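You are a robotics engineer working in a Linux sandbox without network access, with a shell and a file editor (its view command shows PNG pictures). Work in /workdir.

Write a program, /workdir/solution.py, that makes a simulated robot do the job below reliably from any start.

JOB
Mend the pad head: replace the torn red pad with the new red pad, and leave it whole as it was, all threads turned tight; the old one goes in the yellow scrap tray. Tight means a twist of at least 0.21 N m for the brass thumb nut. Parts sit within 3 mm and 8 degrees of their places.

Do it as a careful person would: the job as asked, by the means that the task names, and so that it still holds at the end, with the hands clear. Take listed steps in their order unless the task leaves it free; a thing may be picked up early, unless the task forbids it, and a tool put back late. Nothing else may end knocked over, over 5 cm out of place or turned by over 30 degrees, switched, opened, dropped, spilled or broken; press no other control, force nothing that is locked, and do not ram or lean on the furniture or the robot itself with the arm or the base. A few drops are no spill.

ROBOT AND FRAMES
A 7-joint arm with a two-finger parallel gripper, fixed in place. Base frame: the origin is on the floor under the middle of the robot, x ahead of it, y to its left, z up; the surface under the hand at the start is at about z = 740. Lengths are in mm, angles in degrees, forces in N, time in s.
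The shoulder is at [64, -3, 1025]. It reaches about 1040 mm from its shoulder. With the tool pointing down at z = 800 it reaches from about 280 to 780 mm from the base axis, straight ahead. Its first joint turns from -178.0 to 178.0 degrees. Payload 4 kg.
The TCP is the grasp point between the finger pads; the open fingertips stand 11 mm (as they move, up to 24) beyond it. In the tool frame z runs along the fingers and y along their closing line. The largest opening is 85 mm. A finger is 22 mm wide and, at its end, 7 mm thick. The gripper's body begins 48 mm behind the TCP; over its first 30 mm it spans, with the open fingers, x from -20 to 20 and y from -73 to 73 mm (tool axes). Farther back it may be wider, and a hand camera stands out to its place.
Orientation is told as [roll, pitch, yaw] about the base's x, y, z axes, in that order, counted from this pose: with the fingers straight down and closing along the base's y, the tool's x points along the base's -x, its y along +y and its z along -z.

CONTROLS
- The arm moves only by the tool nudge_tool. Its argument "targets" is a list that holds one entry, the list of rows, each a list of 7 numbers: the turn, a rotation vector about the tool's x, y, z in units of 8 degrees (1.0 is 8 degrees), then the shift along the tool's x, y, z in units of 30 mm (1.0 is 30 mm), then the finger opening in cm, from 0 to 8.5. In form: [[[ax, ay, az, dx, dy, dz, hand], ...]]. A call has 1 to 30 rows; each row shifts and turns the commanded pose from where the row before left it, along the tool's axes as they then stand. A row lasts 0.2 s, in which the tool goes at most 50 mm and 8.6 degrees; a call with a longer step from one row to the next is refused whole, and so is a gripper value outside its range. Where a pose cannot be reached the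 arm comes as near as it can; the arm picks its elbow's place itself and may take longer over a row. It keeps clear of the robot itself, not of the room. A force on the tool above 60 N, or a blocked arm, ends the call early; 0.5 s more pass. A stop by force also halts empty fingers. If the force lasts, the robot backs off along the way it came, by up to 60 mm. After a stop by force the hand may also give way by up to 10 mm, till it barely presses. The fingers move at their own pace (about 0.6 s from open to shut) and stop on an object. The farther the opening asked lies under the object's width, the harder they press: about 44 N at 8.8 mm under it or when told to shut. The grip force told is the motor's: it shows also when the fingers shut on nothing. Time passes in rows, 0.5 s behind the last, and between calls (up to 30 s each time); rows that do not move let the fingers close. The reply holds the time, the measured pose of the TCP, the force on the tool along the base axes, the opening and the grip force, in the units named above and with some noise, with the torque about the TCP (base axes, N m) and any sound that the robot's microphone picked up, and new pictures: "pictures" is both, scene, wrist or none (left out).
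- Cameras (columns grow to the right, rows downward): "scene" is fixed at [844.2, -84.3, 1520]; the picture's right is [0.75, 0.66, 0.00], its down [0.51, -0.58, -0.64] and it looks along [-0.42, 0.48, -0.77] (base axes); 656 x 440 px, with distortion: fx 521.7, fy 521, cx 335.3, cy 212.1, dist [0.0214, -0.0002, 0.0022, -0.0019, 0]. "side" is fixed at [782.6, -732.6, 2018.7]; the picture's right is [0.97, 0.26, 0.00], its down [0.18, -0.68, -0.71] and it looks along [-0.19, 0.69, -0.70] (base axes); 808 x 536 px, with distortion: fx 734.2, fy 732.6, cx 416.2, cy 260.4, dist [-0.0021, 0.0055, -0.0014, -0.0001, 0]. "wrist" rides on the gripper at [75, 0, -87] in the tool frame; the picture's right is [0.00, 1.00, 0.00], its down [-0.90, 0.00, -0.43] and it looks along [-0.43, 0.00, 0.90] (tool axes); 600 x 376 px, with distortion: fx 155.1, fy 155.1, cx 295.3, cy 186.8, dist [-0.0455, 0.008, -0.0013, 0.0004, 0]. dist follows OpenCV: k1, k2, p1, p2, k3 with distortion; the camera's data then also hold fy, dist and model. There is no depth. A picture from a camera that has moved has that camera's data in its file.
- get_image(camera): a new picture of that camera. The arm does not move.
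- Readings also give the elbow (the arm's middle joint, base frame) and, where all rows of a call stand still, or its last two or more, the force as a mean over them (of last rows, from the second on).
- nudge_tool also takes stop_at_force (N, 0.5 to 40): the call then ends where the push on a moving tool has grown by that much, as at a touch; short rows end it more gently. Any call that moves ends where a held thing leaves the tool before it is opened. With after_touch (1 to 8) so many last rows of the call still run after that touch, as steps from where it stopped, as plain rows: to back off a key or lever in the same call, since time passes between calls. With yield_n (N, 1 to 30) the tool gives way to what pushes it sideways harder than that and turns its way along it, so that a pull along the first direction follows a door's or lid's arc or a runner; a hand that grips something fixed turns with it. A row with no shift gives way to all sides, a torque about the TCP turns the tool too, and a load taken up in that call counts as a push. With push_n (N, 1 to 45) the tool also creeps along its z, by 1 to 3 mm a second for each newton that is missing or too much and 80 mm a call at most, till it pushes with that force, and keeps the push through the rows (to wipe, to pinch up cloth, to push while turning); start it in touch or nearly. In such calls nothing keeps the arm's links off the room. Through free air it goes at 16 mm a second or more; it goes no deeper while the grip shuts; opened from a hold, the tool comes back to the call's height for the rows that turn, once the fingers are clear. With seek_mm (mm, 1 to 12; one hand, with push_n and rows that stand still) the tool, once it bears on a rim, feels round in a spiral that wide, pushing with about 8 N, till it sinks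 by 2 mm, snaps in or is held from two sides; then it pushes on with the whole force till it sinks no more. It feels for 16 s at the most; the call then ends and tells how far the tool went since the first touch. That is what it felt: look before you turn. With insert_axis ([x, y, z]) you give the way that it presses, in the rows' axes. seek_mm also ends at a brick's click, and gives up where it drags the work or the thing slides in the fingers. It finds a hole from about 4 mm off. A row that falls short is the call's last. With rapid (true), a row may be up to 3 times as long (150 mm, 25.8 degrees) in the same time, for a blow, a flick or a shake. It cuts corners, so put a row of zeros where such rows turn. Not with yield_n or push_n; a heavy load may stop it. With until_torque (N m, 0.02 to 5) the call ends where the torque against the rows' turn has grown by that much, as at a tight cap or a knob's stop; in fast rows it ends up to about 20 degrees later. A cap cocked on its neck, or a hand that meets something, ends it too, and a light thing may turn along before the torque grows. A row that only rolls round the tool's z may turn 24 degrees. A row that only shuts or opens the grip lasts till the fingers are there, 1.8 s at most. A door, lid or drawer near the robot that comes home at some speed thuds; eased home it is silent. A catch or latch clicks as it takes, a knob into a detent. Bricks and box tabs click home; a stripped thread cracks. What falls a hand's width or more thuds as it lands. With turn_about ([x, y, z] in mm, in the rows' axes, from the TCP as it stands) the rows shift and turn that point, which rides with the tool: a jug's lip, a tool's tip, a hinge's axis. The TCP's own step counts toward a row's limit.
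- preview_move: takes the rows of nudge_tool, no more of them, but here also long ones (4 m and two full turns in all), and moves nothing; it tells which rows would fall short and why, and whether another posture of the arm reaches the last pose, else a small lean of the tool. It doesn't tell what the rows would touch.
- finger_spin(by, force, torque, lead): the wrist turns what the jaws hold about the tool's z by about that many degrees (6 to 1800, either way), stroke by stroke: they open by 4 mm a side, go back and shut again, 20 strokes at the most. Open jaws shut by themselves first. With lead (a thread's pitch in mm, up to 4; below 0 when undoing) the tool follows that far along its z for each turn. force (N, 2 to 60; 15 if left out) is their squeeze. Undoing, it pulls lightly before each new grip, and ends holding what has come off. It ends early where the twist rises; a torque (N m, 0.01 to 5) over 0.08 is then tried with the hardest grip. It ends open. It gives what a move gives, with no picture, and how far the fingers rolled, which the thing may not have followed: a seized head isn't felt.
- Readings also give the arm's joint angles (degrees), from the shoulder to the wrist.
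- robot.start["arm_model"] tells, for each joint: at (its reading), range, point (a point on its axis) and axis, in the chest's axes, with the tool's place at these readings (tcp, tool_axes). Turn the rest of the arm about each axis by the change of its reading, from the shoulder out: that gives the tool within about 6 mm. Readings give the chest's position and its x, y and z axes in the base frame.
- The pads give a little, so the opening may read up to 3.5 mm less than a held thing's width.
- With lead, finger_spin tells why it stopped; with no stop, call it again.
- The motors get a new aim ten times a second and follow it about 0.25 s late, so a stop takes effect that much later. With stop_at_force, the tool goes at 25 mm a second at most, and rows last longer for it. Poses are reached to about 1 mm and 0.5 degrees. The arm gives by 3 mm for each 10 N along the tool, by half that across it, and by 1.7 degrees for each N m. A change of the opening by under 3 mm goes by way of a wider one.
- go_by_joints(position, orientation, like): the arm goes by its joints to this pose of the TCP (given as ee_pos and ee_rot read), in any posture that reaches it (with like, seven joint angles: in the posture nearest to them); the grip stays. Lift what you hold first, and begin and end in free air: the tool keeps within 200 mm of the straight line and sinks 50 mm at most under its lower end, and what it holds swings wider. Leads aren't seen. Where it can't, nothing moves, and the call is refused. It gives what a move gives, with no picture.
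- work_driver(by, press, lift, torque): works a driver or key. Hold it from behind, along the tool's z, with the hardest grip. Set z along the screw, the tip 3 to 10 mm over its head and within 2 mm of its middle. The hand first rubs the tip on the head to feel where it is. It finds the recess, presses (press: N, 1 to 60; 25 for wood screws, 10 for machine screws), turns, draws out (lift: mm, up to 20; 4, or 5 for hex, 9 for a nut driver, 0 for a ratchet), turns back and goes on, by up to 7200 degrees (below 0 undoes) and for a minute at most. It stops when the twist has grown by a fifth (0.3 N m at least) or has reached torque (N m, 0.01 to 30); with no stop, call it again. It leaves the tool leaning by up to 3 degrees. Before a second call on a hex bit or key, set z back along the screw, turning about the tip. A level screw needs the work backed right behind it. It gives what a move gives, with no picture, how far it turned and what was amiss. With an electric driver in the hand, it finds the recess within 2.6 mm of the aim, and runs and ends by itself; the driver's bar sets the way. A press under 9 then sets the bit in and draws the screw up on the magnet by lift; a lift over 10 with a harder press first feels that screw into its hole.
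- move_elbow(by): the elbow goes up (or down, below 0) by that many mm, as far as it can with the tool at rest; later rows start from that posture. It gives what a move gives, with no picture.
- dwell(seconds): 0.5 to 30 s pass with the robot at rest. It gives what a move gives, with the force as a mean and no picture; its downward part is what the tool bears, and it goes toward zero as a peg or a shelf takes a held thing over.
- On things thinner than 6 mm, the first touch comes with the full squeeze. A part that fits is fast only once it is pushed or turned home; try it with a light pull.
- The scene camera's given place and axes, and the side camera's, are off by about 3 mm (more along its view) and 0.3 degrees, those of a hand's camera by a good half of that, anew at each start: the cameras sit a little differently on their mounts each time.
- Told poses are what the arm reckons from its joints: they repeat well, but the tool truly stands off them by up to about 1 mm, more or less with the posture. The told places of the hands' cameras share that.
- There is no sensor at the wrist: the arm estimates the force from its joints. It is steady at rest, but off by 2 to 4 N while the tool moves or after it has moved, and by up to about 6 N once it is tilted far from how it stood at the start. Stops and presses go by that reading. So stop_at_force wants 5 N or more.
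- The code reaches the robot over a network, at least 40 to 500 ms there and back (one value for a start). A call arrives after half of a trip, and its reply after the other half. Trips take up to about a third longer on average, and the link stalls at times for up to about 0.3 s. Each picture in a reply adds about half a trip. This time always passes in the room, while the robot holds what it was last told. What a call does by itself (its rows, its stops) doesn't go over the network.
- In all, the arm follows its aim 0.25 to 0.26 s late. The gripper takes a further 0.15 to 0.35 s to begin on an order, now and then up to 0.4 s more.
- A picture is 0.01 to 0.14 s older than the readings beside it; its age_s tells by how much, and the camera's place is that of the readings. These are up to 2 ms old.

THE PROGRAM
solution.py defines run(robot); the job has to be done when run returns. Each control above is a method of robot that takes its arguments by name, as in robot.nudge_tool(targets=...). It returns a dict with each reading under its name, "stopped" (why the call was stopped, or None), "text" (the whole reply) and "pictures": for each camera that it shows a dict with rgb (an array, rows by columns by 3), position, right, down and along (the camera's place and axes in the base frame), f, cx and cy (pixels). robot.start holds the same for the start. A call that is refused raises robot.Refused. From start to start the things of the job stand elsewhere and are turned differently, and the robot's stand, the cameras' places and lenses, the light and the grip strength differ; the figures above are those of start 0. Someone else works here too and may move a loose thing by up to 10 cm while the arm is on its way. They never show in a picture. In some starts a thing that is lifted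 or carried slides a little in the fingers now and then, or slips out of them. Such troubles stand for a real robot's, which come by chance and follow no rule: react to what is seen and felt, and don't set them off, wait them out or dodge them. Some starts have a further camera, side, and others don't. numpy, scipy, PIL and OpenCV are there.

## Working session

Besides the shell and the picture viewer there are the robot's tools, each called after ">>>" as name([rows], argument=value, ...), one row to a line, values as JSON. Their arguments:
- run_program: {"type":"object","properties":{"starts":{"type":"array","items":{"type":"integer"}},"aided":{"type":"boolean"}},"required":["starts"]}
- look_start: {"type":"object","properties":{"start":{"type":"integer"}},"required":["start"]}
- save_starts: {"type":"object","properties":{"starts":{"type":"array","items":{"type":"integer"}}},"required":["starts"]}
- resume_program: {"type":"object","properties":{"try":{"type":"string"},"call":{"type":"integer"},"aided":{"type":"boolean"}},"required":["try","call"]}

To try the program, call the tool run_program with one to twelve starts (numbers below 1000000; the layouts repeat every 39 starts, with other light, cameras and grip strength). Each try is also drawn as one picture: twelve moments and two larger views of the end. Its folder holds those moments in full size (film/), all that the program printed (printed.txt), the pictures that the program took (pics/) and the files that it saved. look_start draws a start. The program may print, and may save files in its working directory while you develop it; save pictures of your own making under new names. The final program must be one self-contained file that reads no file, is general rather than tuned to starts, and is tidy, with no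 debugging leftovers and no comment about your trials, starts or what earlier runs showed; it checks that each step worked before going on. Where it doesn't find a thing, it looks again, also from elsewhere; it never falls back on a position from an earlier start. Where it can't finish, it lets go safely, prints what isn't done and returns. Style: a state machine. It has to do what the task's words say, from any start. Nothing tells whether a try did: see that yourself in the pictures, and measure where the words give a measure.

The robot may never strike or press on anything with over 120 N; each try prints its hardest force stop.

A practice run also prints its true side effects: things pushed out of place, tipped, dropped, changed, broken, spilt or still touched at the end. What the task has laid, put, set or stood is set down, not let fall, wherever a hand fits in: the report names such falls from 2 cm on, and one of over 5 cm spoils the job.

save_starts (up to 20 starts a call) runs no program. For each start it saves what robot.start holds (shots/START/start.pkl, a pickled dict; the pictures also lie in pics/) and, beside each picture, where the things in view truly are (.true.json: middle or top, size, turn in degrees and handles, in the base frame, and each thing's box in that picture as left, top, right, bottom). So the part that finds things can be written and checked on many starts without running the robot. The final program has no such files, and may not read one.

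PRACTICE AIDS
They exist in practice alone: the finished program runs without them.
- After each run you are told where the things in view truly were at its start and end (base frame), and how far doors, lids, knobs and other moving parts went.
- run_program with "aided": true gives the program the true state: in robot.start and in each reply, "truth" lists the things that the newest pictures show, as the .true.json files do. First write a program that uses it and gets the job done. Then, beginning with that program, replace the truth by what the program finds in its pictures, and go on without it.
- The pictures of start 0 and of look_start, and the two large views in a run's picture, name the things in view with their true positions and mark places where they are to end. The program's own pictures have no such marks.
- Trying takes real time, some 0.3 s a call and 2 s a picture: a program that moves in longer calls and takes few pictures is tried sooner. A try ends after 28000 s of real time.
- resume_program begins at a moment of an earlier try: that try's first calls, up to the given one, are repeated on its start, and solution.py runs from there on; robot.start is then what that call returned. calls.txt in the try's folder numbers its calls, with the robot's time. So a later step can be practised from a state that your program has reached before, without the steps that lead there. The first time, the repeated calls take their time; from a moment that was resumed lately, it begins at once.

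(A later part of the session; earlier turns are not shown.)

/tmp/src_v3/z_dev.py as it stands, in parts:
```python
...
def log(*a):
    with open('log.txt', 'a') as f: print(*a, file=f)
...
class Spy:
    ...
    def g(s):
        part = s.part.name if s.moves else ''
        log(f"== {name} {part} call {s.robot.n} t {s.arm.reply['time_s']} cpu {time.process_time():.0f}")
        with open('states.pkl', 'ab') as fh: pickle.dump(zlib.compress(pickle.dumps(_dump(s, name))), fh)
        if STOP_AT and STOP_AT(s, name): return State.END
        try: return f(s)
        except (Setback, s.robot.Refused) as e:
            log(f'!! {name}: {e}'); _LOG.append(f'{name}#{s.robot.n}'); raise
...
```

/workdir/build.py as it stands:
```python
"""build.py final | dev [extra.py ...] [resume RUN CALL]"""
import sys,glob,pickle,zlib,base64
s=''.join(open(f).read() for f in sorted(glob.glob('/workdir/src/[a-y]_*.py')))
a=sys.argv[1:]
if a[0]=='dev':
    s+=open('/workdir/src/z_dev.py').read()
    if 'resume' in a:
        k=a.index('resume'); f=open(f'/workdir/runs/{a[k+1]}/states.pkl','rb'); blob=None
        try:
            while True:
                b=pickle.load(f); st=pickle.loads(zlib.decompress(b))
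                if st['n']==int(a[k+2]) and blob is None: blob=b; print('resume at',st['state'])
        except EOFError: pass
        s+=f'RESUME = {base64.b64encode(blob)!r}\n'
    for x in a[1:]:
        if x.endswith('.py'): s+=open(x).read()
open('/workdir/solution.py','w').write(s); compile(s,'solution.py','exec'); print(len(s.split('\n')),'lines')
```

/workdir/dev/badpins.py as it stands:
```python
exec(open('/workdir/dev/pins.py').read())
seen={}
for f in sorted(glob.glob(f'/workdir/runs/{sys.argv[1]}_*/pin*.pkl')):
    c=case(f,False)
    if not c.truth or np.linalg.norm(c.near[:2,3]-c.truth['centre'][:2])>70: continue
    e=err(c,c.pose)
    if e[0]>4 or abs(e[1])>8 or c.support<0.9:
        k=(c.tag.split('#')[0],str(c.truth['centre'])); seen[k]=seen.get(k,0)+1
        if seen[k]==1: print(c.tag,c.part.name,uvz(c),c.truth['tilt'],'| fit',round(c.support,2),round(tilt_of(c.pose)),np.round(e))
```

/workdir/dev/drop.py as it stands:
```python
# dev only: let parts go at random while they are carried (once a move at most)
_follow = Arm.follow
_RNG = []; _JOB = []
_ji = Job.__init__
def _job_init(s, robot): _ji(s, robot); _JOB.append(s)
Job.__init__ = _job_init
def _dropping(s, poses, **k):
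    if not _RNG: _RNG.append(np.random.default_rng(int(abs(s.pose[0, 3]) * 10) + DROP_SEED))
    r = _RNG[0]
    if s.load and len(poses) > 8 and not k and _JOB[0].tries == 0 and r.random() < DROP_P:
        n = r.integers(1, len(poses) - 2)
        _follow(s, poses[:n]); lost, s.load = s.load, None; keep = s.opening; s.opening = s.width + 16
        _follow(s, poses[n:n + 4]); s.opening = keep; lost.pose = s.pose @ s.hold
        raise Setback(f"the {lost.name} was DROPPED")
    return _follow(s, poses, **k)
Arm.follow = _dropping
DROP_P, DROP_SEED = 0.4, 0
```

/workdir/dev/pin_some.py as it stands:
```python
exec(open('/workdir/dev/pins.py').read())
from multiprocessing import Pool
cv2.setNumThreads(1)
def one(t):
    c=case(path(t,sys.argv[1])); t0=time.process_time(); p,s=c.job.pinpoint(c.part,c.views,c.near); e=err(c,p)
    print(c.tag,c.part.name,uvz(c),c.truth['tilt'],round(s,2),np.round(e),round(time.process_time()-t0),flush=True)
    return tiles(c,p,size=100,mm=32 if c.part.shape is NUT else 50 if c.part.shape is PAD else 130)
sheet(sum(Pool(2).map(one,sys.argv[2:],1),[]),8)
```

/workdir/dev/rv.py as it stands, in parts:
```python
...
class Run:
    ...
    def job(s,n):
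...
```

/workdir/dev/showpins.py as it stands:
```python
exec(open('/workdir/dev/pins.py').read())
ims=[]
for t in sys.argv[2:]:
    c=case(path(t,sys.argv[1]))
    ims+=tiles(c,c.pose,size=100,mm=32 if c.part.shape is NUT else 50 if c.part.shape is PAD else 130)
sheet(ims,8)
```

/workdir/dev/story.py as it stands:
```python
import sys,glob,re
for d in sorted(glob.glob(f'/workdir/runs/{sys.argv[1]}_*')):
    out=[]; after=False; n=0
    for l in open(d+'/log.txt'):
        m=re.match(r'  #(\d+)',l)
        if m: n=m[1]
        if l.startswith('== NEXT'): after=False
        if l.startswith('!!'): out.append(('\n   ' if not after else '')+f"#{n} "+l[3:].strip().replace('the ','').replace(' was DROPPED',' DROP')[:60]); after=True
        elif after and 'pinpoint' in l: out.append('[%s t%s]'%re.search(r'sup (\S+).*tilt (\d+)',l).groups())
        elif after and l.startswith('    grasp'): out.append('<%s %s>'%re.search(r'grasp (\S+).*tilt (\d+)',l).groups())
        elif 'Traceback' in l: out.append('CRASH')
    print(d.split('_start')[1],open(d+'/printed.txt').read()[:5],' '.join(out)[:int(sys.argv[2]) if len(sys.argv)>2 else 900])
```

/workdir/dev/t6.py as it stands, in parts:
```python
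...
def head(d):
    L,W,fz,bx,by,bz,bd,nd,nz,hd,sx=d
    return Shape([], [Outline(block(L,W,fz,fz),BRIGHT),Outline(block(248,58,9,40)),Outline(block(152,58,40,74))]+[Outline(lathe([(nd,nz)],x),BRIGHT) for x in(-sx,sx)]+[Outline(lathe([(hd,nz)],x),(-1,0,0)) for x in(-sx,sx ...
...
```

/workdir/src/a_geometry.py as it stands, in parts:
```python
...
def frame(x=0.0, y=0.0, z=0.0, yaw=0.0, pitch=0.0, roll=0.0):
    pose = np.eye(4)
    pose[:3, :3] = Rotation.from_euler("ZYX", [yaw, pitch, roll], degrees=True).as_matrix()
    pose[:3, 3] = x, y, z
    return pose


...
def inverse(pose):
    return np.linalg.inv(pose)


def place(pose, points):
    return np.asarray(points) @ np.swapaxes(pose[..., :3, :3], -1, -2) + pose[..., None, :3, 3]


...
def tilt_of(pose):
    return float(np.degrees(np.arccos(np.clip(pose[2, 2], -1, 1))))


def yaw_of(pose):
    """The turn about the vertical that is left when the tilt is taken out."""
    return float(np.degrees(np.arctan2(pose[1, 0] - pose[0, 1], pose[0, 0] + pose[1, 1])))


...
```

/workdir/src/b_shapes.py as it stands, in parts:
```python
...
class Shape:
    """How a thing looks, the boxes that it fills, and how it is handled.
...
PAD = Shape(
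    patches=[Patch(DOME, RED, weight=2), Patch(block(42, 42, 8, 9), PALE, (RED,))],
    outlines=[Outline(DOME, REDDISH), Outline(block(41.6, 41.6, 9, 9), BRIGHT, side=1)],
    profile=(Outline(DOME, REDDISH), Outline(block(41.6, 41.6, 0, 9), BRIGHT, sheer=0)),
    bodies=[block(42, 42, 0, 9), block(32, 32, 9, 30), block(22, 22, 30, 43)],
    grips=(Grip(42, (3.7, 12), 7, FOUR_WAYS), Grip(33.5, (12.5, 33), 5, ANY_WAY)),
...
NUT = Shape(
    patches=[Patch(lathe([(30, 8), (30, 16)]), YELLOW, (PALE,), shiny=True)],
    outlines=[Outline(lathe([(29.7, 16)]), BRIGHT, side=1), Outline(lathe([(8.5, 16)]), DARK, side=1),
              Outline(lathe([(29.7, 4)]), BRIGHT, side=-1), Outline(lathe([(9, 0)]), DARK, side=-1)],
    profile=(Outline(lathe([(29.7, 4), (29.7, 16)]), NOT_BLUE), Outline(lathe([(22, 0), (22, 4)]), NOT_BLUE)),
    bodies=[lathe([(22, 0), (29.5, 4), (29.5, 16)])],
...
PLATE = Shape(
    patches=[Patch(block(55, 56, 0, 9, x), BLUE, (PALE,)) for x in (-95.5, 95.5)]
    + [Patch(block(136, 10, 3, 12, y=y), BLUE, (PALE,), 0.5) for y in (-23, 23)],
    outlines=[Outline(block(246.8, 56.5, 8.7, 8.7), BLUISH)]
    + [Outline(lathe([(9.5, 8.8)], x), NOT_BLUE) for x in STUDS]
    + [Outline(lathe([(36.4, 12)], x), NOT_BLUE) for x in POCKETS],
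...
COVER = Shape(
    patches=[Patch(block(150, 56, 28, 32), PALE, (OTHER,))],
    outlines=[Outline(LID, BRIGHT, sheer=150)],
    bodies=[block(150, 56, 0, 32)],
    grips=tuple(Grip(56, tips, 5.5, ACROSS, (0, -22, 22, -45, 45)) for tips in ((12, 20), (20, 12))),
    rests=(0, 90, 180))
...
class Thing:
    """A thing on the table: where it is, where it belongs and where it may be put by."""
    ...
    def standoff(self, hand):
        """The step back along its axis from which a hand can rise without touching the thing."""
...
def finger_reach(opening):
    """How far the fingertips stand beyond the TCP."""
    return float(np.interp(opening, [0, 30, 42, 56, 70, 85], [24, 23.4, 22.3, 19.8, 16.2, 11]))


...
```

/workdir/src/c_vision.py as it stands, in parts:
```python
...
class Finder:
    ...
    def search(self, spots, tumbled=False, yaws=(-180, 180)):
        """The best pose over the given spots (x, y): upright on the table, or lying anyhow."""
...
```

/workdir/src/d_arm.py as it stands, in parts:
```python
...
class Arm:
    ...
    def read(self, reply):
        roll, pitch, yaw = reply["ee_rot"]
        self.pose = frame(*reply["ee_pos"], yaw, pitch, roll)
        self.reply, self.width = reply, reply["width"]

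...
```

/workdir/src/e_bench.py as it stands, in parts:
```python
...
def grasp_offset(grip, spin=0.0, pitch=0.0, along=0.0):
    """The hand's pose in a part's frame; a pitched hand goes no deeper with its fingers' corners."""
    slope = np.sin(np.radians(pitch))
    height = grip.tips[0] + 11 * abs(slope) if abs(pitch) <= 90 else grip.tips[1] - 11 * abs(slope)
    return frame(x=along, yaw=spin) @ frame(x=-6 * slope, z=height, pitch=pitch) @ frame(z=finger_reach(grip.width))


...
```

View /workdir/pics/z.jpg

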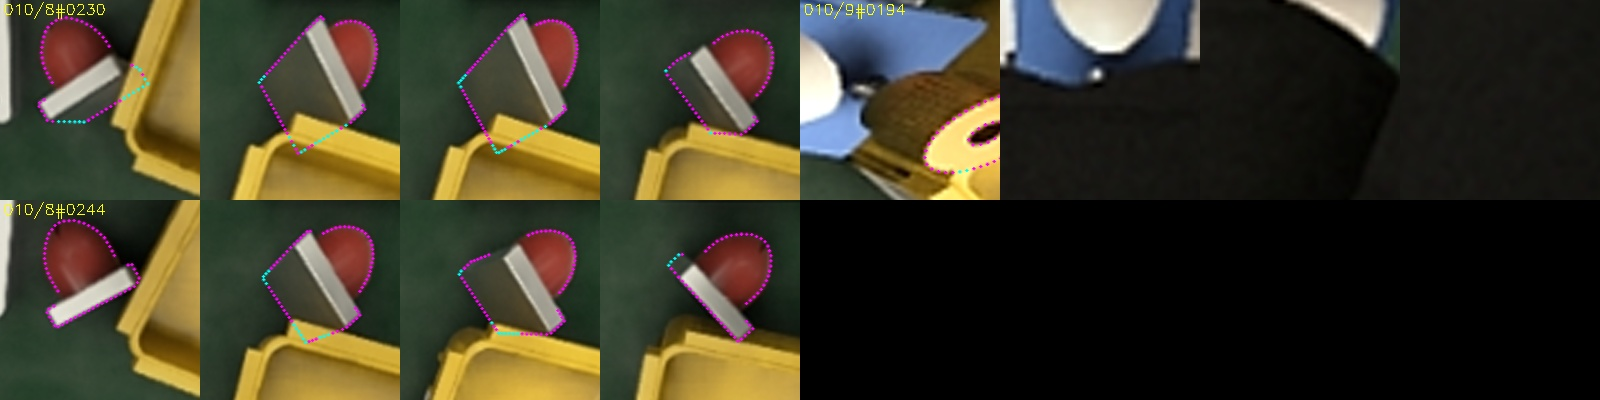

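```bash
cd /workdir; export OMP_NUM_THREADS=1
timeout 500 python3 dev/plan_test.py 2>&1 | tail -5; cat > /tmp/a.py <<'E'
exec(open('/workdir/dev/lib.py').read())
for n,s in (('pad',PAD),('nut',NUT),('plate',PLATE),('cover',COVER)):
    t=Thing(n,s,np.eye(4)); print(n,[round(t.standoff(grasp_offset(g,g.spins[0],0,g.alongs[0]))[2,3]) for g in s.grips])
t=Thing('c',COVER,frame(pitch=-90)); print(t.standoff(t.pose@grasp_offset(COVER.grips[0],0,40))[2,3],t.standoff(t.pose@grasp_offset(COVER.grips[0],0,130))[2,3])
E
python3 /tmp/a.py; sed -i 's/DROP_P, DROP_SEED = 0.4, 0/DROP_P, DROP_SEED = 0.4, 0/' dev/drop.py; python3 build.py dev dev/drop.py
```

```text
0 [] 4s; 1 [] 4s; 2 [] 4s; 3 ['padF:tilt10'] 5s; 4 ['padS:lean5'] 4s; 5 [] 4s; 6 [] 4s; 7 [] 5s; 8 ['padS:lean10'] 4s; 9 ['padS:lean5', 'padF:tilt10'] 4s; 10 [] 4s; 11 [] 4s; 12 [] 5s; 13 ['padS:lean5'] 5s; 14 ['padF:tilt10'] 4s; 15 [] 5s; 16 [] 6s; 17 [] 5s; 18 [] 5s; 19 [] 4s; 20 ['padF:tilt10'] 5s; 21 ['padS:lean5', 'padF:tilt10'] 4s; 22 ['padS:lean10', 'padF:tilt10'] 5s; 23 [] 5s; 24 [] 6s; 25 [] 5s; 26 ['padS:lean10'] 5s; 27 ['padS:lean5'] 5s; 28 [] 5s; 29 [] 5s; 30 [] 4s; 31 ['padF:tilt20'] 5s; 32 ['padS:lean10'] 5s; 33 ['padF:tilt20'] 4s; 34 [] 6s; 35 [] 6s; 36 [] 6s; 37 [] 5s; 38 [] 5s; pad [52, 42]
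nut [24]
plate [26, 22]
cover [35, 27]
60.959012190766536 74.77461297540725
1675 lines
```

>>> run_program(starts=[3,8,9,10,22,31,36,74,13,15,16,17], aided=true)

```text
start 3: the program ran to its end; ended at 1264 s after 535 calls; force stops 0; side effects: none; picture: runs/014_start3/film.png
truly, at the start (base frame, mm): blue printing pad middle [468.0, 465.0, 783.0], turned -45.0 degrees; new red pad middle [324.0, 672.0, 761.0], turned 96.0 degrees; white printing pad middle [536.0, 398.0, 783.0], turned -45.0 degrees; clamp plate middle [502.0, 432.0, 777.0], turned -45.0 degrees; dust cover middle [502.0, 432.0, 796.0], turned -45.0 degrees; brass thumb nut middle [428.0, 506.0, 788.0], turned -45.0 degrees; brass thumb nut middle [576.0, 357.0, 788.0], turned -45.0 degrees; torn red pad middle [502.0, 432.0, 783.0], turned -45.0 degrees; yellow scrap tray top [674.0, 226.0, 744.0], turned -51.0 degrees; scrap tray middle [674.0, 226.0, 760.0], turned -51.0 degrees; pad head middle [502.0, 432.0, 771.0], turned -45.0 degrees; leaflet middle [696.0, 620.0, 873.0], turned -36.0 degrees
truly, at the end (base frame, mm): blue printing pad middle [468.0, 466.0, 783.0], turned -45.0 degrees; new red pad middle [501.0, 431.0, 783.0], turned 45.0 degrees; white printing pad middle [536.0, 398.0, 783.0], turned -45.0 degrees; clamp plate middle [502.0, 432.0, 777.0], turned -45.0 degrees; dust cover middle [502.0, 431.0, 796.0], turned -45.0 degrees; brass thumb nut middle [427.0, 506.0, 788.0], turned -62.0 degrees; brass thumb nut middle [576.0, 358.0, 788.0], turned 9.0 degrees; torn red pad middle [671.0, 223.0, 765.0], turned -44.0 degrees; yellow scrap tray top [674.0, 226.0, 744.0], turned -51.0 degrees; pad head middle [502.0, 432.0, 771.0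], turned -45.0 degrees; scrap tray middle [674.0, 226.0, 760.0], turned -51.0 degrees; leaflet middle [696.0, 620.0, 873.0], turned -36.0 degrees
Done: the new pad is in, both nuts are tight, the cover is on, the torn pad is in the tray.
PARK#78 PARK#137 LIFT#234 PARK#255 FIT#489

start 8: the program ran to its end; ended at 2356 s after 1134 calls; force stops 0; side effects: none; picture: runs/014_start8/film.png
truly, at the start (base frame, mm): blue printing pad middle [539.0, 465.0, 783.0], turned -45.0 degrees; new red pad middle [454.0, 402.0, 761.0], turned 100.0 degrees; white printing pad middle [607.0, 398.0, 783.0], turned -45.0 degrees; clamp plate middle [573.0, 432.0, 777.0], turned -45.0 degrees; dust cover middle [573.0, 432.0, 796.0], turned -45.0 degrees; brass thumb nut middle [498.0, 506.0, 788.0], turned -45.0 degrees; brass thumb nut middle [647.0, 357.0, 788.0], turned -45.0 degrees; torn red pad middle [573.0, 432.0, 783.0], turned -45.0 degrees; yellow scrap tray top [777.0, 228.0, 744.0], turned -59.0 degrees; pad head middle [573.0, 432.0, 771.0], turned -45.0 degrees
truly, at the end (base frame, mm): blue printing pad middle [539.0, 466.0, 783.0], turned -45.0 degrees; new red pad middle [573.0, 432.0, 783.0], turned 135.0 degrees; white printing pad middle [607.0, 398.0, 783.0], turned -45.0 degrees; clamp plate middle [573.0, 432.0, 780.0], turned -45.0 degrees; dust cover middle [333.0, 459.0, 756.0], turned -45.0 degrees; brass thumb nut middle [261.0, 560.0, 748.0], turned -179.0 degrees; brass thumb nut middle [647.0, 358.0, 789.0], turned 158.0 degrees; torn red pad middle [777.0, 226.0, 765.0], turned -14.0 degrees; yellow scrap tray top [777.0, 228.0, 744.0], turned -59.0 degrees; pad head middle [572.0, 432.0, 771.0], turned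 -45.0 degrees; scrap tray middle [777.0, 228.0, 760.0], turned -59.0 degrees; leaflet middle [753.0, 595.0, 873.0], turned -63.0 degrees
Stopped, because the thumb nut doesn't go into its place. Not done: thumb nut not fitted; dust cover not fitted
PARK#77 PARK#155 FIT#278 CHECK#347 CHECK#413 FIT#489 FIT#613 FIT#659 FIT#709 FIT#755 FIT#804 FIT#849 FIT#896 FIT#940 FIT#989 FIT#1036 FIT#1083 FIT#1128

start 9: the program ran to its end; ended at 1582 s after 641 calls; force stops 0; side effects: none; picture: runs/014_start9/film.png
truly, at the start (base frame, mm): blue printing pad middle [539.0, 465.0, 783.0], turned -45.0 degrees; new red pad middle [682.0, 455.0, 761.0], turned -125.0 degrees; white printing pad middle [607.0, 398.0, 783.0], turned -45.0 degrees; clamp plate middle [573.0, 432.0, 777.0], turned -45.0 degrees; dust cover middle [573.0, 432.0, 796.0], turned -45.0 degrees; brass thumb nut middle [498.0, 506.0, 788.0], turned -45.0 degrees; brass thumb nut middle [647.0, 357.0, 788.0], turned -45.0 degrees; torn red pad middle [573.0, 432.0, 783.0], turned -45.0 degrees; yellow scrap tray top [748.0, 251.0, 744.0], turned -67.0 degrees
truly, at the end (base frame, mm): blue printing pad middle [539.0, 466.0, 783.0], turned -45.0 degrees; new red pad middle [573.0, 432.0, 783.0], turned -135.0 degrees; white printing pad middle [606.0, 398.0, 783.0], turned -45.0 degrees; clamp plate middle [572.0, 433.0, 777.0], turned -45.0 degrees; dust cover middle [572.0, 432.0, 796.0], turned -45.0 degrees; brass thumb nut middle [498.0, 506.0, 788.0], turned -42.0 degrees; brass thumb nut middle [647.0, 358.0, 788.0], turned 38.0 degrees; torn red pad middle [746.0, 255.0, 765.0], turned -29.0 degrees; yellow scrap tray top [748.0, 251.0, 744.0], turned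 -67.0 degrees; pad head middle [572.0, 432.0, 771.0], turned -45.0 degrees; scrap tray middle [748.0, 251.0, 760.0], turned -67.0 degrees
Done: the new pad is in, both nuts are tight, the cover is on, the torn pad is in the tray.
PARK#40 PARK#179 FIT#357 FIT#438 FIT#552

start 10: the program ran to its end; ended at 1461 s after 548 calls; force stops 0; side effects: none; picture: runs/014_start10/film.png
truly, at the start (base frame, mm): blue printing pad middle [539.0, 395.0, 783.0], turned -45.0 degrees; new red pad middle [430.0, 594.0, 761.0], turned -21.0 degrees; white printing pad middle [607.0, 327.0, 783.0], turned -45.0 degrees; clamp plate middle [573.0, 361.0, 777.0], turned -45.0 degrees; dust cover middle [573.0, 361.0, 796.0], turned -45.0 degrees; brass thumb nut middle [498.0, 435.0, 788.0], turned -45.0 degrees; brass thumb nut middle [647.0, 287.0, 788.0], turned -45.0 degrees; torn red pad middle [573.0, 361.0, 783.0], turned -45.0 degrees; yellow scrap tray top [704.0, 91.0, 744.0], turned -26.0 degrees; scrap tray middle [704.0, 91.0, 760.0], turned -26.0 degrees
truly, at the end (base frame, mm): blue printing pad middle [539.0, 395.0, 783.0], turned -45.0 degrees; new red pad middle [573.0, 361.0, 783.0], turned -46.0 degrees; white printing pad middle [607.0, 327.0, 783.0], turned -45.0 degrees; clamp plate middle [573.0, 360.0, 777.0], turned -45.0 degrees; dust cover middle [318.0, 431.0, 756.0], turned -45.0 degrees; brass thumb nut middle [485.0, 233.0, 748.0], turned -1.0 degrees; torn red pad middle [710.0, 90.0, 765.0], turned 16.0 degrees; yellow scrap tray top [704.0, 91.0, 744.0], turned -26.0 degrees; pad head middle [573.0, 361.0, 771.0], turned -45.0 degrees; scrap tray middle [704.0, 91.0, 760.0], turned -26.0 degrees; leaflet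 middle [725.0, 511.0, 873.0], turned -47.0 degrees
Stopped, because a place is out of the arm's reach. Not done: thumb nut not fitted; thumb nut not fitted; dust cover not fitted
PARK#42 PARK#166 PICK#228 SCRAP#325 FIT#387 FIT#449 FIT#506 PARK#524 PARK#526 PARK#528 RECOVER#529 PARK#531 RECOVER#532 PARK#534 PARK#536 RECOVER#537 RECOVER#538 RECOVER#539 GIVE_UP#546

start 22: the program ran to its end; ended at 1654 s after 663 calls; force stops 0; side effects: none; picture: runs/014_start22/film.png
truly, at the start (base frame, mm): blue printing pad middle [503.0, 430.0, 783.0], turned -45.0 degrees; new red pad middle [434.0, 656.0, 761.0], turned -159.0 degrees; white printing pad middle [571.0, 362.0, 783.0], turned -45.0 degrees; clamp plate middle [537.0, 396.0, 777.0], turned -45.0 degrees; dust cover middle [537.0, 396.0, 796.0], turned -45.0 degrees; brass thumb nut middle [463.0, 470.0, 788.0], turned -45.0 degrees; brass thumb nut middle [612.0, 322.0, 788.0], turned -45.0 degrees; torn red pad middle [537.0, 396.0, 783.0], turned -45.0 degrees; yellow scrap tray top [789.0, 221.0, 744.0], turned -22.0 degrees; pad head middle [537.0, 396.0, 771.0], turned -45.0 degrees
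truly, at the end (base frame, mm): blue printing pad middle [503.0, 430.0, 783.0], turned -45.0 degrees; new red pad middle [538.0, 396.0, 783.0], turned 135.0 degrees; white printing pad middle [571.0, 362.0, 783.0], turned -45.0 degrees; clamp plate middle [537.0, 396.0, 777.0], turned -45.0 degrees; dust cover middle [537.0, 396.0, 796.0], turned -45.0 degrees; brass thumb nut middle [463.0, 470.0, 788.0], turned -49.0 degrees; brass thumb nut middle [612.0, 322.0, 788.0], turned 1.0 degrees; torn red pad middle [785.0, 216.0, 765.0], turned -120.0 degrees; yellow scrap tray top [789.0, 221.0, 744.0], turned -22.0 degrees; pad head middle [537.0, 396.0, 771.0], turned -45.0 degrees; scrap tray middle [789.0, 221.0, 760.0], turned -22.0 degrees
Done: the new pad is in, both nuts are tight, the cover is on, the torn pad is in the tray.
PARK#40 PARK#101 PICK#121 PARK#189 PARK#229 SCRAP#279 FIT#388 FIT#470 FIT#620

start 31: the program ran to its end; ended at 1396 s after 634 calls; force stops 0; side effects: none; picture: runs/014_start31/film.png
truly, at the start (base frame, mm): blue printing pad middle [503.0, 501.0, 783.0], turned -45.0 degrees; new red pad middle [327.0, 761.0, 761.0], turned -171.0 degrees; white printing pad middle [571.0, 433.0, 783.0], turned -45.0 degrees; clamp plate middle [537.0, 467.0, 777.0], turned -45.0 degrees; dust cover middle [537.0, 467.0, 796.0], turned -45.0 degrees; brass thumb nut middle [463.0, 541.0, 788.0], turned -45.0 degrees; brass thumb nut middle [612.0, 392.0, 788.0], turned -45.0 degrees; torn red pad middle [537.0, 467.0, 783.0], turned -45.0 degrees; yellow scrap tray top [669.0, 272.0, 744.0], turned -55.0 degrees
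truly, at the end (base frame, mm): blue printing pad middle [504.0, 501.0, 783.0], turned -45.0 degrees; new red pad middle [538.0, 467.0, 783.0], turned -135.0 degrees; white printing pad middle [572.0, 433.0, 783.0], turned -45.0 degrees; clamp plate middle [538.0, 466.0, 777.0], turned -45.0 degrees; dust cover middle [538.0, 466.0, 796.0], turned -45.0 degrees; brass thumb nut middle [463.0, 541.0, 788.0], turned -41.0 degrees; brass thumb nut middle [612.0, 392.0, 788.0], turned 8.0 degrees; torn red pad middle [666.0, 274.0, 765.0], turned -45.0 degrees; yellow scrap tray top [669.0, 272.0, 744.0], turned -55.0 degrees; pad head middle [538.0, 467.0, 771.0], turned -45.0 degrees; scrap tray middle [669.0, 272.0, 760.0], turned -55.0 degrees; leaflet middle [711.0, 665.0, 873.0], turned -30.0 degrees
Done: the new pad is in, both nuts are tight, the cover is on, the torn pad is in the tray.
PARK#116 PARK#248 FIT#503 FIT#588

start 36: the program ran to its end; ended at 1788 s after 801 calls; force stops 0; side effects: none; picture: runs/014_start36/film.png
truly, at the start (base frame, mm): blue printing pad middle [433.0, 359.0, 783.0], turned -45.0 degrees; new red pad middle [219.0, 339.0, 761.0], turned 111.0 degrees; white printing pad middle [501.0, 292.0, 783.0], turned -45.0 degrees; clamp plate middle [467.0, 325.0, 777.0], turned -45.0 degrees; dust cover middle [467.0, 325.0, 796.0], turned -45.0 degrees; brass thumb nut middle [392.0, 400.0, 788.0], turned -45.0 degrees; brass thumb nut middle [541.0, 251.0, 788.0], turned -45.0 degrees; torn red pad middle [467.0, 325.0, 783.0], turned -45.0 degrees; yellow scrap tray top [652.0, 105.0, 744.0], turned -75.0 degrees; pad head middle [467.0, 325.0, 771.0], turned -45.0 degrees; leaflet middle [554.0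, 555.0, 873.0], turned -30.0 degrees; scrap tray middle [652.0, 105.0, 760.0], turned -75.0 degrees
truly, at the end (base frame, mm): blue printing pad middle [432.0, 359.0, 783.0], turned -45.0 degrees; new red pad middle [466.0, 325.0, 783.0], turned 135.0 degrees; white printing pad middle [500.0, 291.0, 783.0], turned -45.0 degrees; clamp plate middle [467.0, 325.0, 777.0], turned -45.0 degrees; dust cover middle [565.0, 335.0, 756.0], turned 134.0 degrees; brass thumb nut middle [392.0, 400.0, 788.0], turned -121.0 degrees; brass thumb nut middle [541.0, 251.0, 788.0], turned 4.0 degrees; torn red pad middle [654.0, 106.0, 765.0], turned -61.0 degrees; yellow scrap tray top [652.0, 105.0, 744.0], turned -75.0 degrees; pad head middle [466.0, 325.0, 771.0], turned -45.0 degrees; scrap tray middle [652.0, 105.0, 760.0], turned -75.0 degrees; leaflet middle [554.0, 555.0, 873.0], turned -30.0 degrees
Stopped, because the fingers met something at the dust cover. Not done: dust cover not fitted
PARK#40 PARK#177 FIT#277 FIT#442 FIT#543 FIT#641 PICK#655 PICK#670 PICK#684 PICK#699 PICK#713 PICK#727 PICK#742 PICK#756 PICK#771 PICK#785 PICK#799

start 74: the program ran to its end; ended at 1447 s after 634 calls; force stops 0; side effects: none; picture: runs/014_start74/film.png
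truly, at the start (base frame, mm): blue printing pad middle [503.0, 359.0, 783.0], turned -45.0 degrees; new red pad middle [346.0, 456.0, 761.0], turned -39.0 degrees; white printing pad middle [571.0, 292.0, 783.0], turned -45.0 degrees; clamp plate middle [537.0, 325.0, 777.0], turned -45.0 degrees; dust cover middle [537.0, 325.0, 796.0], turned -45.0 degrees; brass thumb nut middle [463.0, 400.0, 788.0], turned -45.0 degrees; brass thumb nut middle [612.0, 251.0, 788.0], turned -45.0 degrees; torn red pad middle [537.0, 325.0, 783.0], turned -45.0 degrees; yellow scrap tray top [725.0, 101.0, 744.0], turned -41.0 degrees
truly, at the end (base frame, mm): blue printing pad middle [503.0, 359.0, 783.0], turned -45.0 degrees; new red pad middle [537.0, 326.0, 783.0], turned -45.0 degrees; white printing pad middle [571.0, 291.0, 783.0], turned -45.0 degrees; clamp plate middle [538.0, 325.0, 777.0], turned -45.0 degrees; dust cover middle [538.0, 325.0, 796.0], turned -45.0 degrees; brass thumb nut middle [463.0, 399.0, 788.0], turned 10.0 degrees; brass thumb nut middle [611.0, 251.0, 788.0], turned -128.0 degrees; torn red pad middle [725.0, 103.0, 765.0], turned -44.0 degrees; yellow scrap tray top [725.0, 101.0, 744.0], turned -41.0 degrees; pad head middle [537.0, 325.0, 771.0], turned -45.0 degrees; leaflet middle [543.0, 553.0, 873.0], turned -39.0 degrees; scrap tray middle [725.0, 101.0, 760.0], turned -41.0 degrees
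Done: the new pad is in, both nuts are tight, the cover is on, the torn pad is in the tray.
LIFT#75 PARK#153 FIT#242 FIT#337 PICK#553

start 13: the program ran to its end; ended at 1463 s after 599 calls; force stops 0; side effects: none; picture: runs/014_start13/film.png
truly, at the start (base frame, mm): blue printing pad middle [468.0, 395.0, 783.0], turned -45.0 degrees; new red pad middle [330.0, 490.0, 761.0], turned -11.0 degrees; white printing pad middle [536.0, 327.0, 783.0], turned -45.0 degrees; clamp plate middle [502.0, 361.0, 777.0], turned -45.0 degrees; dust cover middle [502.0, 361.0, 796.0], turned -45.0 degrees; brass thumb nut middle [428.0, 435.0, 788.0], turned -45.0 degrees; brass thumb nut middle [576.0, 287.0, 788.0], turned -45.0 degrees; torn red pad middle [502.0, 361.0, 783.0], turned -45.0 degrees; yellow scrap tray top [757.0, 273.0, 744.0], turned -29.0 degrees; pad head middle [502.0, 361.0, 771.0], turned -45.0 degrees; scrap tray middle [757.0, 273.0, 760.0], turned -29.0 degrees
truly, at the end (base frame, mm): blue printing pad middle [468.0, 394.0, 783.0], turned -45.0 degrees; new red pad middle [502.0, 361.0, 783.0], turned -45.0 degrees; white printing pad middle [536.0, 327.0, 783.0], turned -45.0 degrees; clamp plate middle [502.0, 361.0, 777.0], turned -45.0 degrees; dust cover middle [502.0, 361.0, 796.0], turned -45.0 degrees; brass thumb nut middle [428.0, 435.0, 788.0], turned -101.0 degrees; brass thumb nut middle [576.0, 286.0, 788.0], turned 32.0 degrees; torn red pad middle [754.0, 271.0, 765.0], turned -151.0 degrees; yellow scrap tray top [757.0, 273.0, 744.0], turned -29.0 degrees; pad head middle [502.0, 361.0, 771.0], turned -45.0 degrees; leaflet middle [550.0, 585.0, 873.0], turned -31.0 degrees; scrap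 tray middle [757.0, 273.0, 760.0], turned -29.0 degrees
Done: the new pad is in, both nuts are tight, the cover is on, the torn pad is in the tray.
PARK#40 PARK#157 FIT#304 FIT#393 FIT#533

start 15: the program ran to its end; ended at 1669 s after 590 calls; force stops 0; side effects: none; picture: runs/014_start15/film.png
truly, at the start (base frame, mm): blue printing pad middle [433.0, 501.0, 783.0], turned -45.0 degrees; new red pad middle [203.0, 563.0, 761.0], turned 56.0 degrees; white printing pad middle [500.0, 433.0, 783.0], turned -45.0 degrees; clamp plate middle [467.0, 467.0, 777.0], turned -45.0 degrees; dust cover middle [467.0, 467.0, 796.0], turned -45.0 degrees; brass thumb nut middle [392.0, 541.0, 788.0], turned -45.0 degrees; brass thumb nut middle [541.0, 393.0, 788.0], turned -45.0 degrees; torn red pad middle [467.0, 467.0, 783.0], turned -45.0 degrees; yellow scrap tray top [604.0, 206.0, 744.0], turned -45.0 degrees; pad head middle [467.0, 467.0, 771.0], turned -45.0 degrees; scrap tray middle [604.0, 206.0, 760.0], turned -45.0 degrees
truly, at the end (base frame, mm): blue printing pad middle [433.0, 501.0, 783.0], turned -45.0 degrees; new red pad middle [467.0, 466.0, 783.0], turned 45.0 degrees; white printing pad middle [501.0, 433.0, 783.0], turned -45.0 degrees; clamp plate middle [467.0, 466.0, 777.0], turned -45.0 degrees; dust cover middle [467.0, 467.0, 796.0], turned -45.0 degrees; brass thumb nut middle [393.0, 541.0, 788.0], turned -37.0 degrees; brass thumb nut middle [541.0, 393.0, 788.0], turned -80.0 degrees; torn red pad middle [604.0, 205.0, 765.0], turned -45.0 degrees; yellow scrap tray top [604.0, 206.0, 744.0], turned -45.0 degrees; pad head middle [467.0, 467.0, 771.0], turned -45.0 degrees; scrap tray middle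 [604.0, 206.0, 760.0], turned -45.0 degrees; leaflet middle [624.0, 643.0, 873.0], turned -36.0 degrees
Done: the new pad is in, both nuts are tight, the cover is on, the torn pad is in the tray.
PARK#77 PICK#89 PARK#159 PARK#199 FIT#313 LIFT#360 FIT#418

start 16: the program ran to its end; ended at 2000 s after 891 calls; force stops 0; side effects: none; picture: runs/014_start16/film.png
truly, at the start (base frame, mm): blue printing pad middle [468.0, 465.0, 783.0], turned -45.0 degrees; new red pad middle [314.0, 519.0, 761.0], turned -166.0 degrees; white printing pad middle [536.0, 397.0, 783.0], turned -45.0 degrees; clamp plate middle [502.0, 431.0, 777.0], turned -45.0 degrees; dust cover middle [502.0, 431.0, 796.0], turned -45.0 degrees; brass thumb nut middle [428.0, 506.0, 788.0], turned -45.0 degrees; brass thumb nut middle [576.0, 357.0, 788.0], turned -45.0 degrees; torn red pad middle [502.0, 431.0, 783.0], turned -45.0 degrees; yellow scrap tray top [703.0, 196.0, 744.0], turned -67.0 degrees; pad head middle [502.0, 431.0, 771.0], turned -45.0 degrees; leaflet middle [532.0, 654.0, 873.0], turned -47.0 degrees
truly, at the end (base frame, mm): blue printing pad middle [468.0, 465.0, 783.0], turned -45.0 degrees; new red pad middle [502.0, 431.0, 783.0], turned 135.0 degrees; white printing pad middle [536.0, 398.0, 783.0], turned -45.0 degrees; clamp plate middle [503.0, 431.0, 777.0], turned -45.0 degrees; dust cover middle [502.0, 431.0, 796.0], turned -45.0 degrees; brass thumb nut middle [428.0, 506.0, 788.0], turned -5.0 degrees; brass thumb nut middle [577.0, 357.0, 788.0], turned 39.0 degrees; torn red pad middle [701.0, 195.0, 765.0], turned -15.0 degrees; yellow scrap tray top [703.0, 196.0, 744.0], turned -67.0 degrees; pad head middle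 [502.0, 431.0, 771.0], turned -45.0 degrees; leaflet middle [532.0, 654.0, 873.0], turned -47.0 degrees; scrap tray middle [703.0, 196.0, 760.0], turned -67.0 degrees
Done: the new pad is in, both nuts are tight, the cover is on, the torn pad is in the tray.
PARK#40 PARK#107 PARK#167 SCRAP#236 SCRAP#268 FIT#333 PICK#349 PICK#366 PICK#382 PICK#399 PICK#415 PARK#437 FIT#527 FIT#625 FIT#837

start 17: the program ran to its end; ended at 1446 s after 569 calls; force stops 0; side effects: none; picture: runs/014_start17/film.png
truly, at the start (base frame, mm): blue printing pad middle [468.0, 465.0, 783.0], turned -45.0 degrees; new red pad middle [355.0, 572.0, 761.0], turned -21.0 degrees; white printing pad middle [536.0, 398.0, 783.0], turned -45.0 degrees; clamp plate middle [502.0, 432.0, 777.0], turned -45.0 degrees; dust cover middle [502.0, 432.0, 796.0], turned -45.0 degrees; brass thumb nut middle [428.0, 506.0, 788.0], turned -45.0 degrees; brass thumb nut middle [576.0, 357.0, 788.0], turned -45.0 degrees; torn red pad middle [502.0, 432.0, 783.0], turned -45.0 degrees; yellow scrap tray top [681.0, 244.0, 744.0], turned -60.0 degrees; scrap tray middle [681.0, 244.0, 760.0], turned -60.0 degrees
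truly, at the end (base frame, mm): blue printing pad middle [468.0, 466.0, 783.0], turned -45.0 degrees; new red pad middle [502.0, 432.0, 783.0], turned -45.0 degrees; white printing pad middle [536.0, 398.0, 783.0], turned -45.0 degrees; clamp plate middle [502.0, 432.0, 777.0], turned -45.0 degrees; dust cover middle [502.0, 431.0, 796.0], turned -45.0 degrees; brass thumb nut middle [427.0, 506.0, 788.0], turned -19.0 degrees; brass thumb nut middle [576.0, 358.0, 788.0], turned 122.0 degrees; torn red pad middle [678.0, 240.0, 765.0], turned -45.0 degrees; yellow scrap tray top [681.0, 244.0, 744.0], turned -60.0 degrees; pad head middle [502.0, 432.0, 771.0], turned -45.0 degrees; scrap tray middle [681.0, 244.0, 760.0], turned -60.0 degrees
Done: the new pad is in, both nuts are tight, the cover is on, the torn pad is in the tray.
PARK#120 PARK#168 FIT#306 FIT#498
```

```bash
cd /workdir; export OMP_NUM_THREADS=1; python3 dev/story.py 014 1100 | grep -A1 -E "^(8|10|36|16) " | sed 's/thumb //g; s/clamp //g; s/dust //g'; python3 dev/badpins.py 014; awk '/== FIT clamp plate/{c++} /== FIT thumb/{if(c)exit} c>=2' runs/014_start8/log.txt | grep -E "^==|^!!|fit |T clamp|seek|force': [56]" | cut -c1-150 | head -20
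```

```text
10 Stopp 
   #42 PARK: cover DROP [1.28 t4] [1.22 t4] <w56 0> 
--
16 Done: 
   #40 PARK: cover DROP [1.00 t4] [1.17 t3] <w56 0> 
--
36 Stopp 
   #40 PARK: cover DROP [1.33 t180] [1.28 t180] <w56 170> <w56 130> <w56 40> 
--
8 Stopp 
   #77 PARK: nut DROP [1.42 t0] <w30 0> 
014/10#0176 clamp plate [0, -11, 52] 51 | fit 0.88 52 [0. 1.]
014/16#0343 new pad [0, 1, 45] 1 | fit 1.25 179 [  6. 178.]
014/74#0163 clamp plate [0, 0, 36] 0 | fit 0.82 0 [1. 0.]
014/8#0165 clamp plate [11, -75, 11] 176 | fit 1.11 3 [   1. -173.]
014/8#0288 clamp plate [30, -61, 14] 161 | fit 1.19 15 [   2. -146.]
014/8#0358 clamp plate [0, 0, 37] 180 | fit 0.8 1 [   3. -179.]
014/8#0423 clamp plate [-1, 0, 37] 180 | fit 0.86 1 [   2. -179.]
014/9#0189 clamp plate [1, 1, 37] 0 | fit 0.86 0 [1. 0.]
== FIT clamp plate call 325 t 791.8 cpu 101
      T clamp plate [573.0, 431.0, 821.0] yaw -45.0 tilt 180 z [815.0, 828.0]
      T clamp plate [573.0, 431.0, 822.0] yaw -45.0 tilt 180 z [815.0, 828.0]
    fit PLATE n1 sup 0.89 step [-0.38  0.09  0.83 -0.48  0.95 -0.11] -> [572.85 431.62 816.83 -45.37   0.95  -0.68]
      T clamp plate [573.0, 431.0, 818.0] yaw -45.0 tilt 180 z [812.0, 824.0]
      T clamp plate [573.0, 432.0, 807.0] yaw -45.0 tilt 180 z [800.0, 814.0]
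      T clamp plate [573.0, 432.0, 806.0] yaw -45.0 tilt 180 z [799.0, 813.0]
      T clamp plate [572.0, 432.0, 804.0] yaw -45.0 tilt 180 z [798.0, 810.0]
      T clamp plate [573.0, 431.0, 802.0] yaw -45.0 tilt 180 z [796.0, 809.0]
      T clamp plate [573.0, 431.0, 801.0] yaw -45.0 tilt 180 z [795.0, 807.0]
  #334 nudge7 {'stop_at_force': 5} t805.3 p[572.6, 431.1, 812.3] r[0.2, 0.2, -44.8] F[-0.5, 0.6, -2.9] Tz-0.07 w56.2 g38.1 j3 -31.8 j7 82.4 e1203 
      T clamp plate [573.0, 431.0, 796.0] yaw -45.0 tilt 180 z [790.0, 802.0]
  #335 nudge19 {'stop_at_force': 6} t810.0 p[572.9, 431.6, 793.2] r[0.1, 0.3, -44.8] F[-0.7, 0.8, -1.7] Tz0.03 w56.2 g38.3 j3 -31.4 j7 82.1 e1194 stop
      T clamp plate [573.0, 432.0, 777.0] yaw -45.0 tilt 180 z [771.0, 783.0]
== CHECK clamp plate call 339 t 815.0 cpu 101
    fit PLATE n4 sup 0.78 step [ 0.39  0.42  2.22  0.8  -0.21 -0.21] -> [573.33 431.89 773.62 -45.25  -0.2    0.8 ]
!! CHECK: the clamp plate doesn't sit in its place
== RECOVER clamp plate call 347 t 831.9 cpu 101
== LOCATE clamp plate call 349 t 834.0 cpu 101
== PICK clamp plate call 358 t 854.9 cpu 117
```

```bash
cd /workdir; export OMP_NUM_THREADS=1; python3 dev/story.py 014 500 | sed 's/thumb //g; s/clamp //g; s/dust //g' | awk '/^[0-9]/{p=($1==10||$1==36||$1==16)} p'; awk '/^  #506 /{c=1} c' runs/014_start10/log.txt | grep -vE "quality|T [^b]|T bl|get_image|pictures" | cut -c1-175 | sed -n '1,3p;10,34p'
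```

```text
10 Stopp 
   #42 PARK: cover DROP [1.28 t4] [1.22 t4] <w56 0> 
   #166 PARK: plate DROP [0.88 t52] [0.65 t49] [0.39 t69] [0.15 t16] [0.72 t54] [0.61 t73] #228 PICK: hand finds no room to take plate [0.53 t48] [0.24 t0] [0.56 t65] [0.24 t0] [0.62 t51] <w56 0> 
   #325 SCRAP: torn pad DROP [1.33 t27] [1.32 t27] <w42 10> 
   #387 FIT: new pad slipped out of fingers [1.39 t0] [1.39 t0] <w42 0> 
   #449 FIT: plate DROP [1.42 t0] <w56 0> 
   #506 FIT: nut DROP [1.24 t171] <w30 120>
16 Done: 
   #40 PARK: cover DROP [1.00 t4] [1.17 t3] <w56 0> 
   #107 PARK: nut DROP [1.33 t0] <w30 0> 
   #167 PARK: nut DROP [1.27 t0] <w30 0> 
   #236 SCRAP: torn pad DROP [1.24 t0] [1.28 t0] <w33.5 10> #268 SCRAP: torn pad slipped out of fingers [1.16 t0] [1.23 t0] <w42 0> 
   #333 FIT: new pad DROP [1.25 t179] <w42 130> #349 PICK: fingers didn't close on new pad [1.24 t178] <w42 130> #366 PICK: fingers didn't close on new pad [1.25 t178] <w42 130> #382 PICK: fingers didn't close on
36 Stopp 
   #40 PARK: cover DROP [1.33 t180] [1.28 t180] <w56 170> <w56 130> <w56 40> 
   #177 PARK: nut DROP [1.39 t0] <w30 0> 
   #277 FIT: new pad DROP [1.05 t77] <w33.5 40> <w42 0> <w42 0> <w42 0> <w42 0> 
   #442 FIT: nut DROP [1.24 t1] <w30 0> 
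   #543 FIT: nut DROP [0.94 t39] <w30 10> <w30 0> 
   #641 FIT: cover DROP [1.45 t0] <w56 10> #655 PICK: fingers met something at cover [1.17 t0] <w56 10> #670 PICK: fingers met something at cover [1.35 t0] <w56 10> #68
  #506 nudge4  t1341.6 p[647.6, 286.2, 834.3] r[-0.2, -0.1, -45.7] F[-1.1, 0.8, 1.3] Tz0.25 w45.2 g0.1 j3 48.9 j7 -51.3 e1208 
      T brass thumb nut [642.0, 319.0, 790.0] yaw 7.0 tilt 171 z [779.0, 801.0]
!! FIT: the thumb nut was DROPPED
  #513 nudge8  t1356.5 p[639.6, 194.0, 870.7] r[-0.3, -0.1, -45.0] F[-0.75, -0.02, -0.02] Tz0.09 w85.2 g0.0 j3 51.9 j7 -39.1 e1252 
  #515 nudge9  t1359.8 p[646.1, 285.8, 869.6] r[-0.2, -0.1, -45.1] F[-2.65, -0.24, 0.71] Tz0.13 w85.2 g0.0 j3 51.3 j7 -51.3 e1220 
    pinpoint thumb nut sup 1.24 [ 642.43  317.44  797.96  124.28   -9.2  -178.38] tilt 171 cpu 10.6
== PICK thumb nut call 516 t 1360.7 cpu 313
    grasp w30 (3.5, 13) tilt 120 [ 10.66 -10.66  -8.23 -45.   -60.   180.  ] open 48
  #517 nudge28  t1378.3 p[600.4, 321.7, 830.0] r[-7.3, 51.8, 163.7] F[-0.1, 0.7, -0.3] Tz-0.1 w48.4 g0.0 j3 77.2 j7 -173.8 e1110 
  #518 nudge2  t1379.3 p[605.3, 322.3, 826.6] r[-8.1, 51.8, 163.2] F[-0.2, 0.7, -0.5] Tz-0.1 w48.4 g0.1 j3 76.6 j7 -172.7 e1108 
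  #519 nudge7 {'stop_at_force': 8.0} t1381.3 p[628.0, 319.4, 809.4] r[-8.9, 51.8, 162.0] F[-1.8, 1.1, -1.7] Tz-0.13 w48.4 g0.0 j3 75.6 j7 -171.5 e1092 
  #520 nudge1  t1382.1 p[627.8, 319.5, 809.6] r[-8.9, 51.8, 162.0] F[-1.42, 1.38, -1.49] Tz-0.17 w48.4 g0.0 j3 75.6 j7 -171.5 e1092 
  #521 nudge2  t1383.2 p[628.6, 319.2, 807.8] r[-8.9, 52.3, 162.0] F[-1.8, 1.1, -0.8] Tz-0.11 w48.4 g0.1 j3 75.4 j7 -170.9 e1088 
  #522 nudge2  t1385.1 p[628.7, 319.7, 808.1] r[-8.9, 52.3, 162.0] F[-1.76, 0.92, -1.26] Tz-0.12 w29.2 g37.3 j3 75.4 j7 -171.4 e1088 
  #523 nudge7 {'stop_at_force': 13} t1387.1 p[627.4, 319.9, 827.1] r[-8.9, 52.3, 161.9] F[-0.9, 1.8, -1.8] Tz-0.22 w29.2 g36.6 j3 76.9 j7 -173.1 e1102 
      T brass thumb nut [641.0, 320.0, 810.0] yaw 7.0 tilt 171 z [798.0, 821.0]
== PARK thumb nut call 523 t 1387.1 cpu 313
  #524 nudge20  t1390.8 p[587.3, 308.9, 860.3] r[-14.1, 38.1, 156.6] F[0.0, 1.6, -3.5] Tz-0.06 w29.2 g37.0 j3 86.4 j7 -174.6 e1147 out of reach, approached as far as the arm c
      T brass thumb nut [597.0, 311.0, 840.0] yaw 7.0 tilt 157 z [824.0, 856.0]
!! PARK: a place is out of the arm's reach
== RECOVER thumb nut call 524 t 1390.8 cpu 315
  #525 nudge9 {'stop_at_force': 13} t1393.2 p[587.6, 307.8, 879.9] r[-13.9, 38.1, 156.7] F[1.0, -0.1, -3.7] Tz0.04 w29.2 g37.0 j3 91.9 j7 -175.7 e1136 
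      T brass thumb nut [597.0, 310.0, 860.0] yaw 7.0 tilt 157 z [844.0, 876.0]
== PARK thumb nut call 525 t 1393.2 cpu 315
  #526 nudge16  t1395.2 p[578.3, 296.9, 880.3] r[-15.2, 31.7, 155.0] F[-1.8, 1.7, -0.4] Tz-0.07 w29.2 g37.3 j3 96.3 j7 -175.1 e1131 out of reach, approached as far as the arm 
      T brass thumb nut [586.0, 300.0, 859.0] yaw 7.0 tilt 150 z [842.0, 877.0]
!! PARK: a place is out of the arm's reach
== RECOVER thumb nut call 526 t 1395.2 cpu 316
```

```bash
cd /workdir; export OMP_NUM_THREADS=1; cat > /tmp/a.py <<'E'
exec(open('/workdir/dev/rv.py').read())
r=Run('014_start36'); j=r.job(700); H=inverse(j.bench.head.pose)
L=open(r.dir+'/log.txt').read().split('\n'); last=None
for i,l in enumerate(L):
    if l.startswith('    grasp'): g=l
    if l.startswith('  #'): last=l
    if 'T dust' in l: t=l
    if 'met something' in l:
        n=int(last.split()[0][1:]); p=H@r.calls[n]['pose']; w=r.calls[n]['width']
        print(n,' '.join(g.split()[1:4]),'tip',(p@frame(z=-finger_reach(w)))[:3,3].round(1),round(yaw_of(p)),round(tilt_of(p)),w,re.search(r' F\[.*?\] Tz\S+ \S+ \S+',last)[0])
print(t,place(H,[[565,335,756]]))
print([(t.name,(H@t.pose)[:3,3].round(),round(yaw_of(H@t.pose))) for t in j.bench.things[:3]])
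E
python3 /tmp/a.py; ls runs/014_start36/film
```

```text
655 w56 (20, 12) tip [64.1 76.7 34.4] -1 10 74.3  F[1.6, -0.4, 2.0] Tz-0.06 w74.3 g0.1
670 w56 (20, 12) tip [64.1 76.2 34.7] -1 10 74.3  F[1.8, -0.6, 2.2] Tz0.07 w74.3 g0.8
684 w56 (20, 12) tip [64.3 75.7 34.9] -1 10 74.3  F[0.8, 0.1, 3.3] Tz0.01 w74.3 g0.4
699 w56 (20, 12) tip [63.8 76.8 35. ] 179 10 74.3  F[0.7, -0.2, 2.2] Tz-0.08 w74.3 g0.4
713 w56 (20, 12) tip [64.1 76.4 34.5] -1 10 74.3  F[2.3, -0.7, 2.6] Tz0.16 w74.3 g1.0
727 w56 (20, 12) tip [63.3 76.5 34.2] -1 10 74.3  F[1.9, -0.8, 2.1] Tz-0.09 w74.3 g1.1
742 w56 (20, 12) tip [65.1 76.3 36. ] -1 20 74.3  F[1.1, -0.6, 4.0] Tz0.0 w74.3 g0.4
756 w56 (20, 12) tip [63.8 75.7 34.8] -1 10 74.3  F[1.4, 0.4, 1.9] Tz0.0 w74.3 g1.2
771 w56 (20, 12) tip [84.6 75.7 33.6] -1 0 74.3  F[3.0, -0.5, 2.2] Tz0.23 w74.3 g0.4
785 w56 (20, 12) tip [63.9 76.6 34.5] -1 10 74.3  F[1.7, -0.1, 1.5] Tz-0.02 w74.3 g0.2
799 w56 (20, 12) tip [66.  76.2 35.9] -1 20 74.3  F[1.9, -0.1, 3.7] Tz0.28 w74.3 g0.5
== RETREAT dust cover call 799 t 1782.4 cpu 197 [[62.46 76.61 16.2 ]]
[('pad head', array([-0.,  0.,  0.]), 0), ('scrap tray', array([289., -23.,   0.]), -31), ('leaflet', array([-76., 133.,   0.]), 16)]
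00_0s.png
01_48s.png
02_115s.png
03_225s.png
04_346s.png
05_512s.png
06_659s.png
07_774s.png
08_956s.png
09_1199s.png
10_1488s.png
11_1788s.png
```

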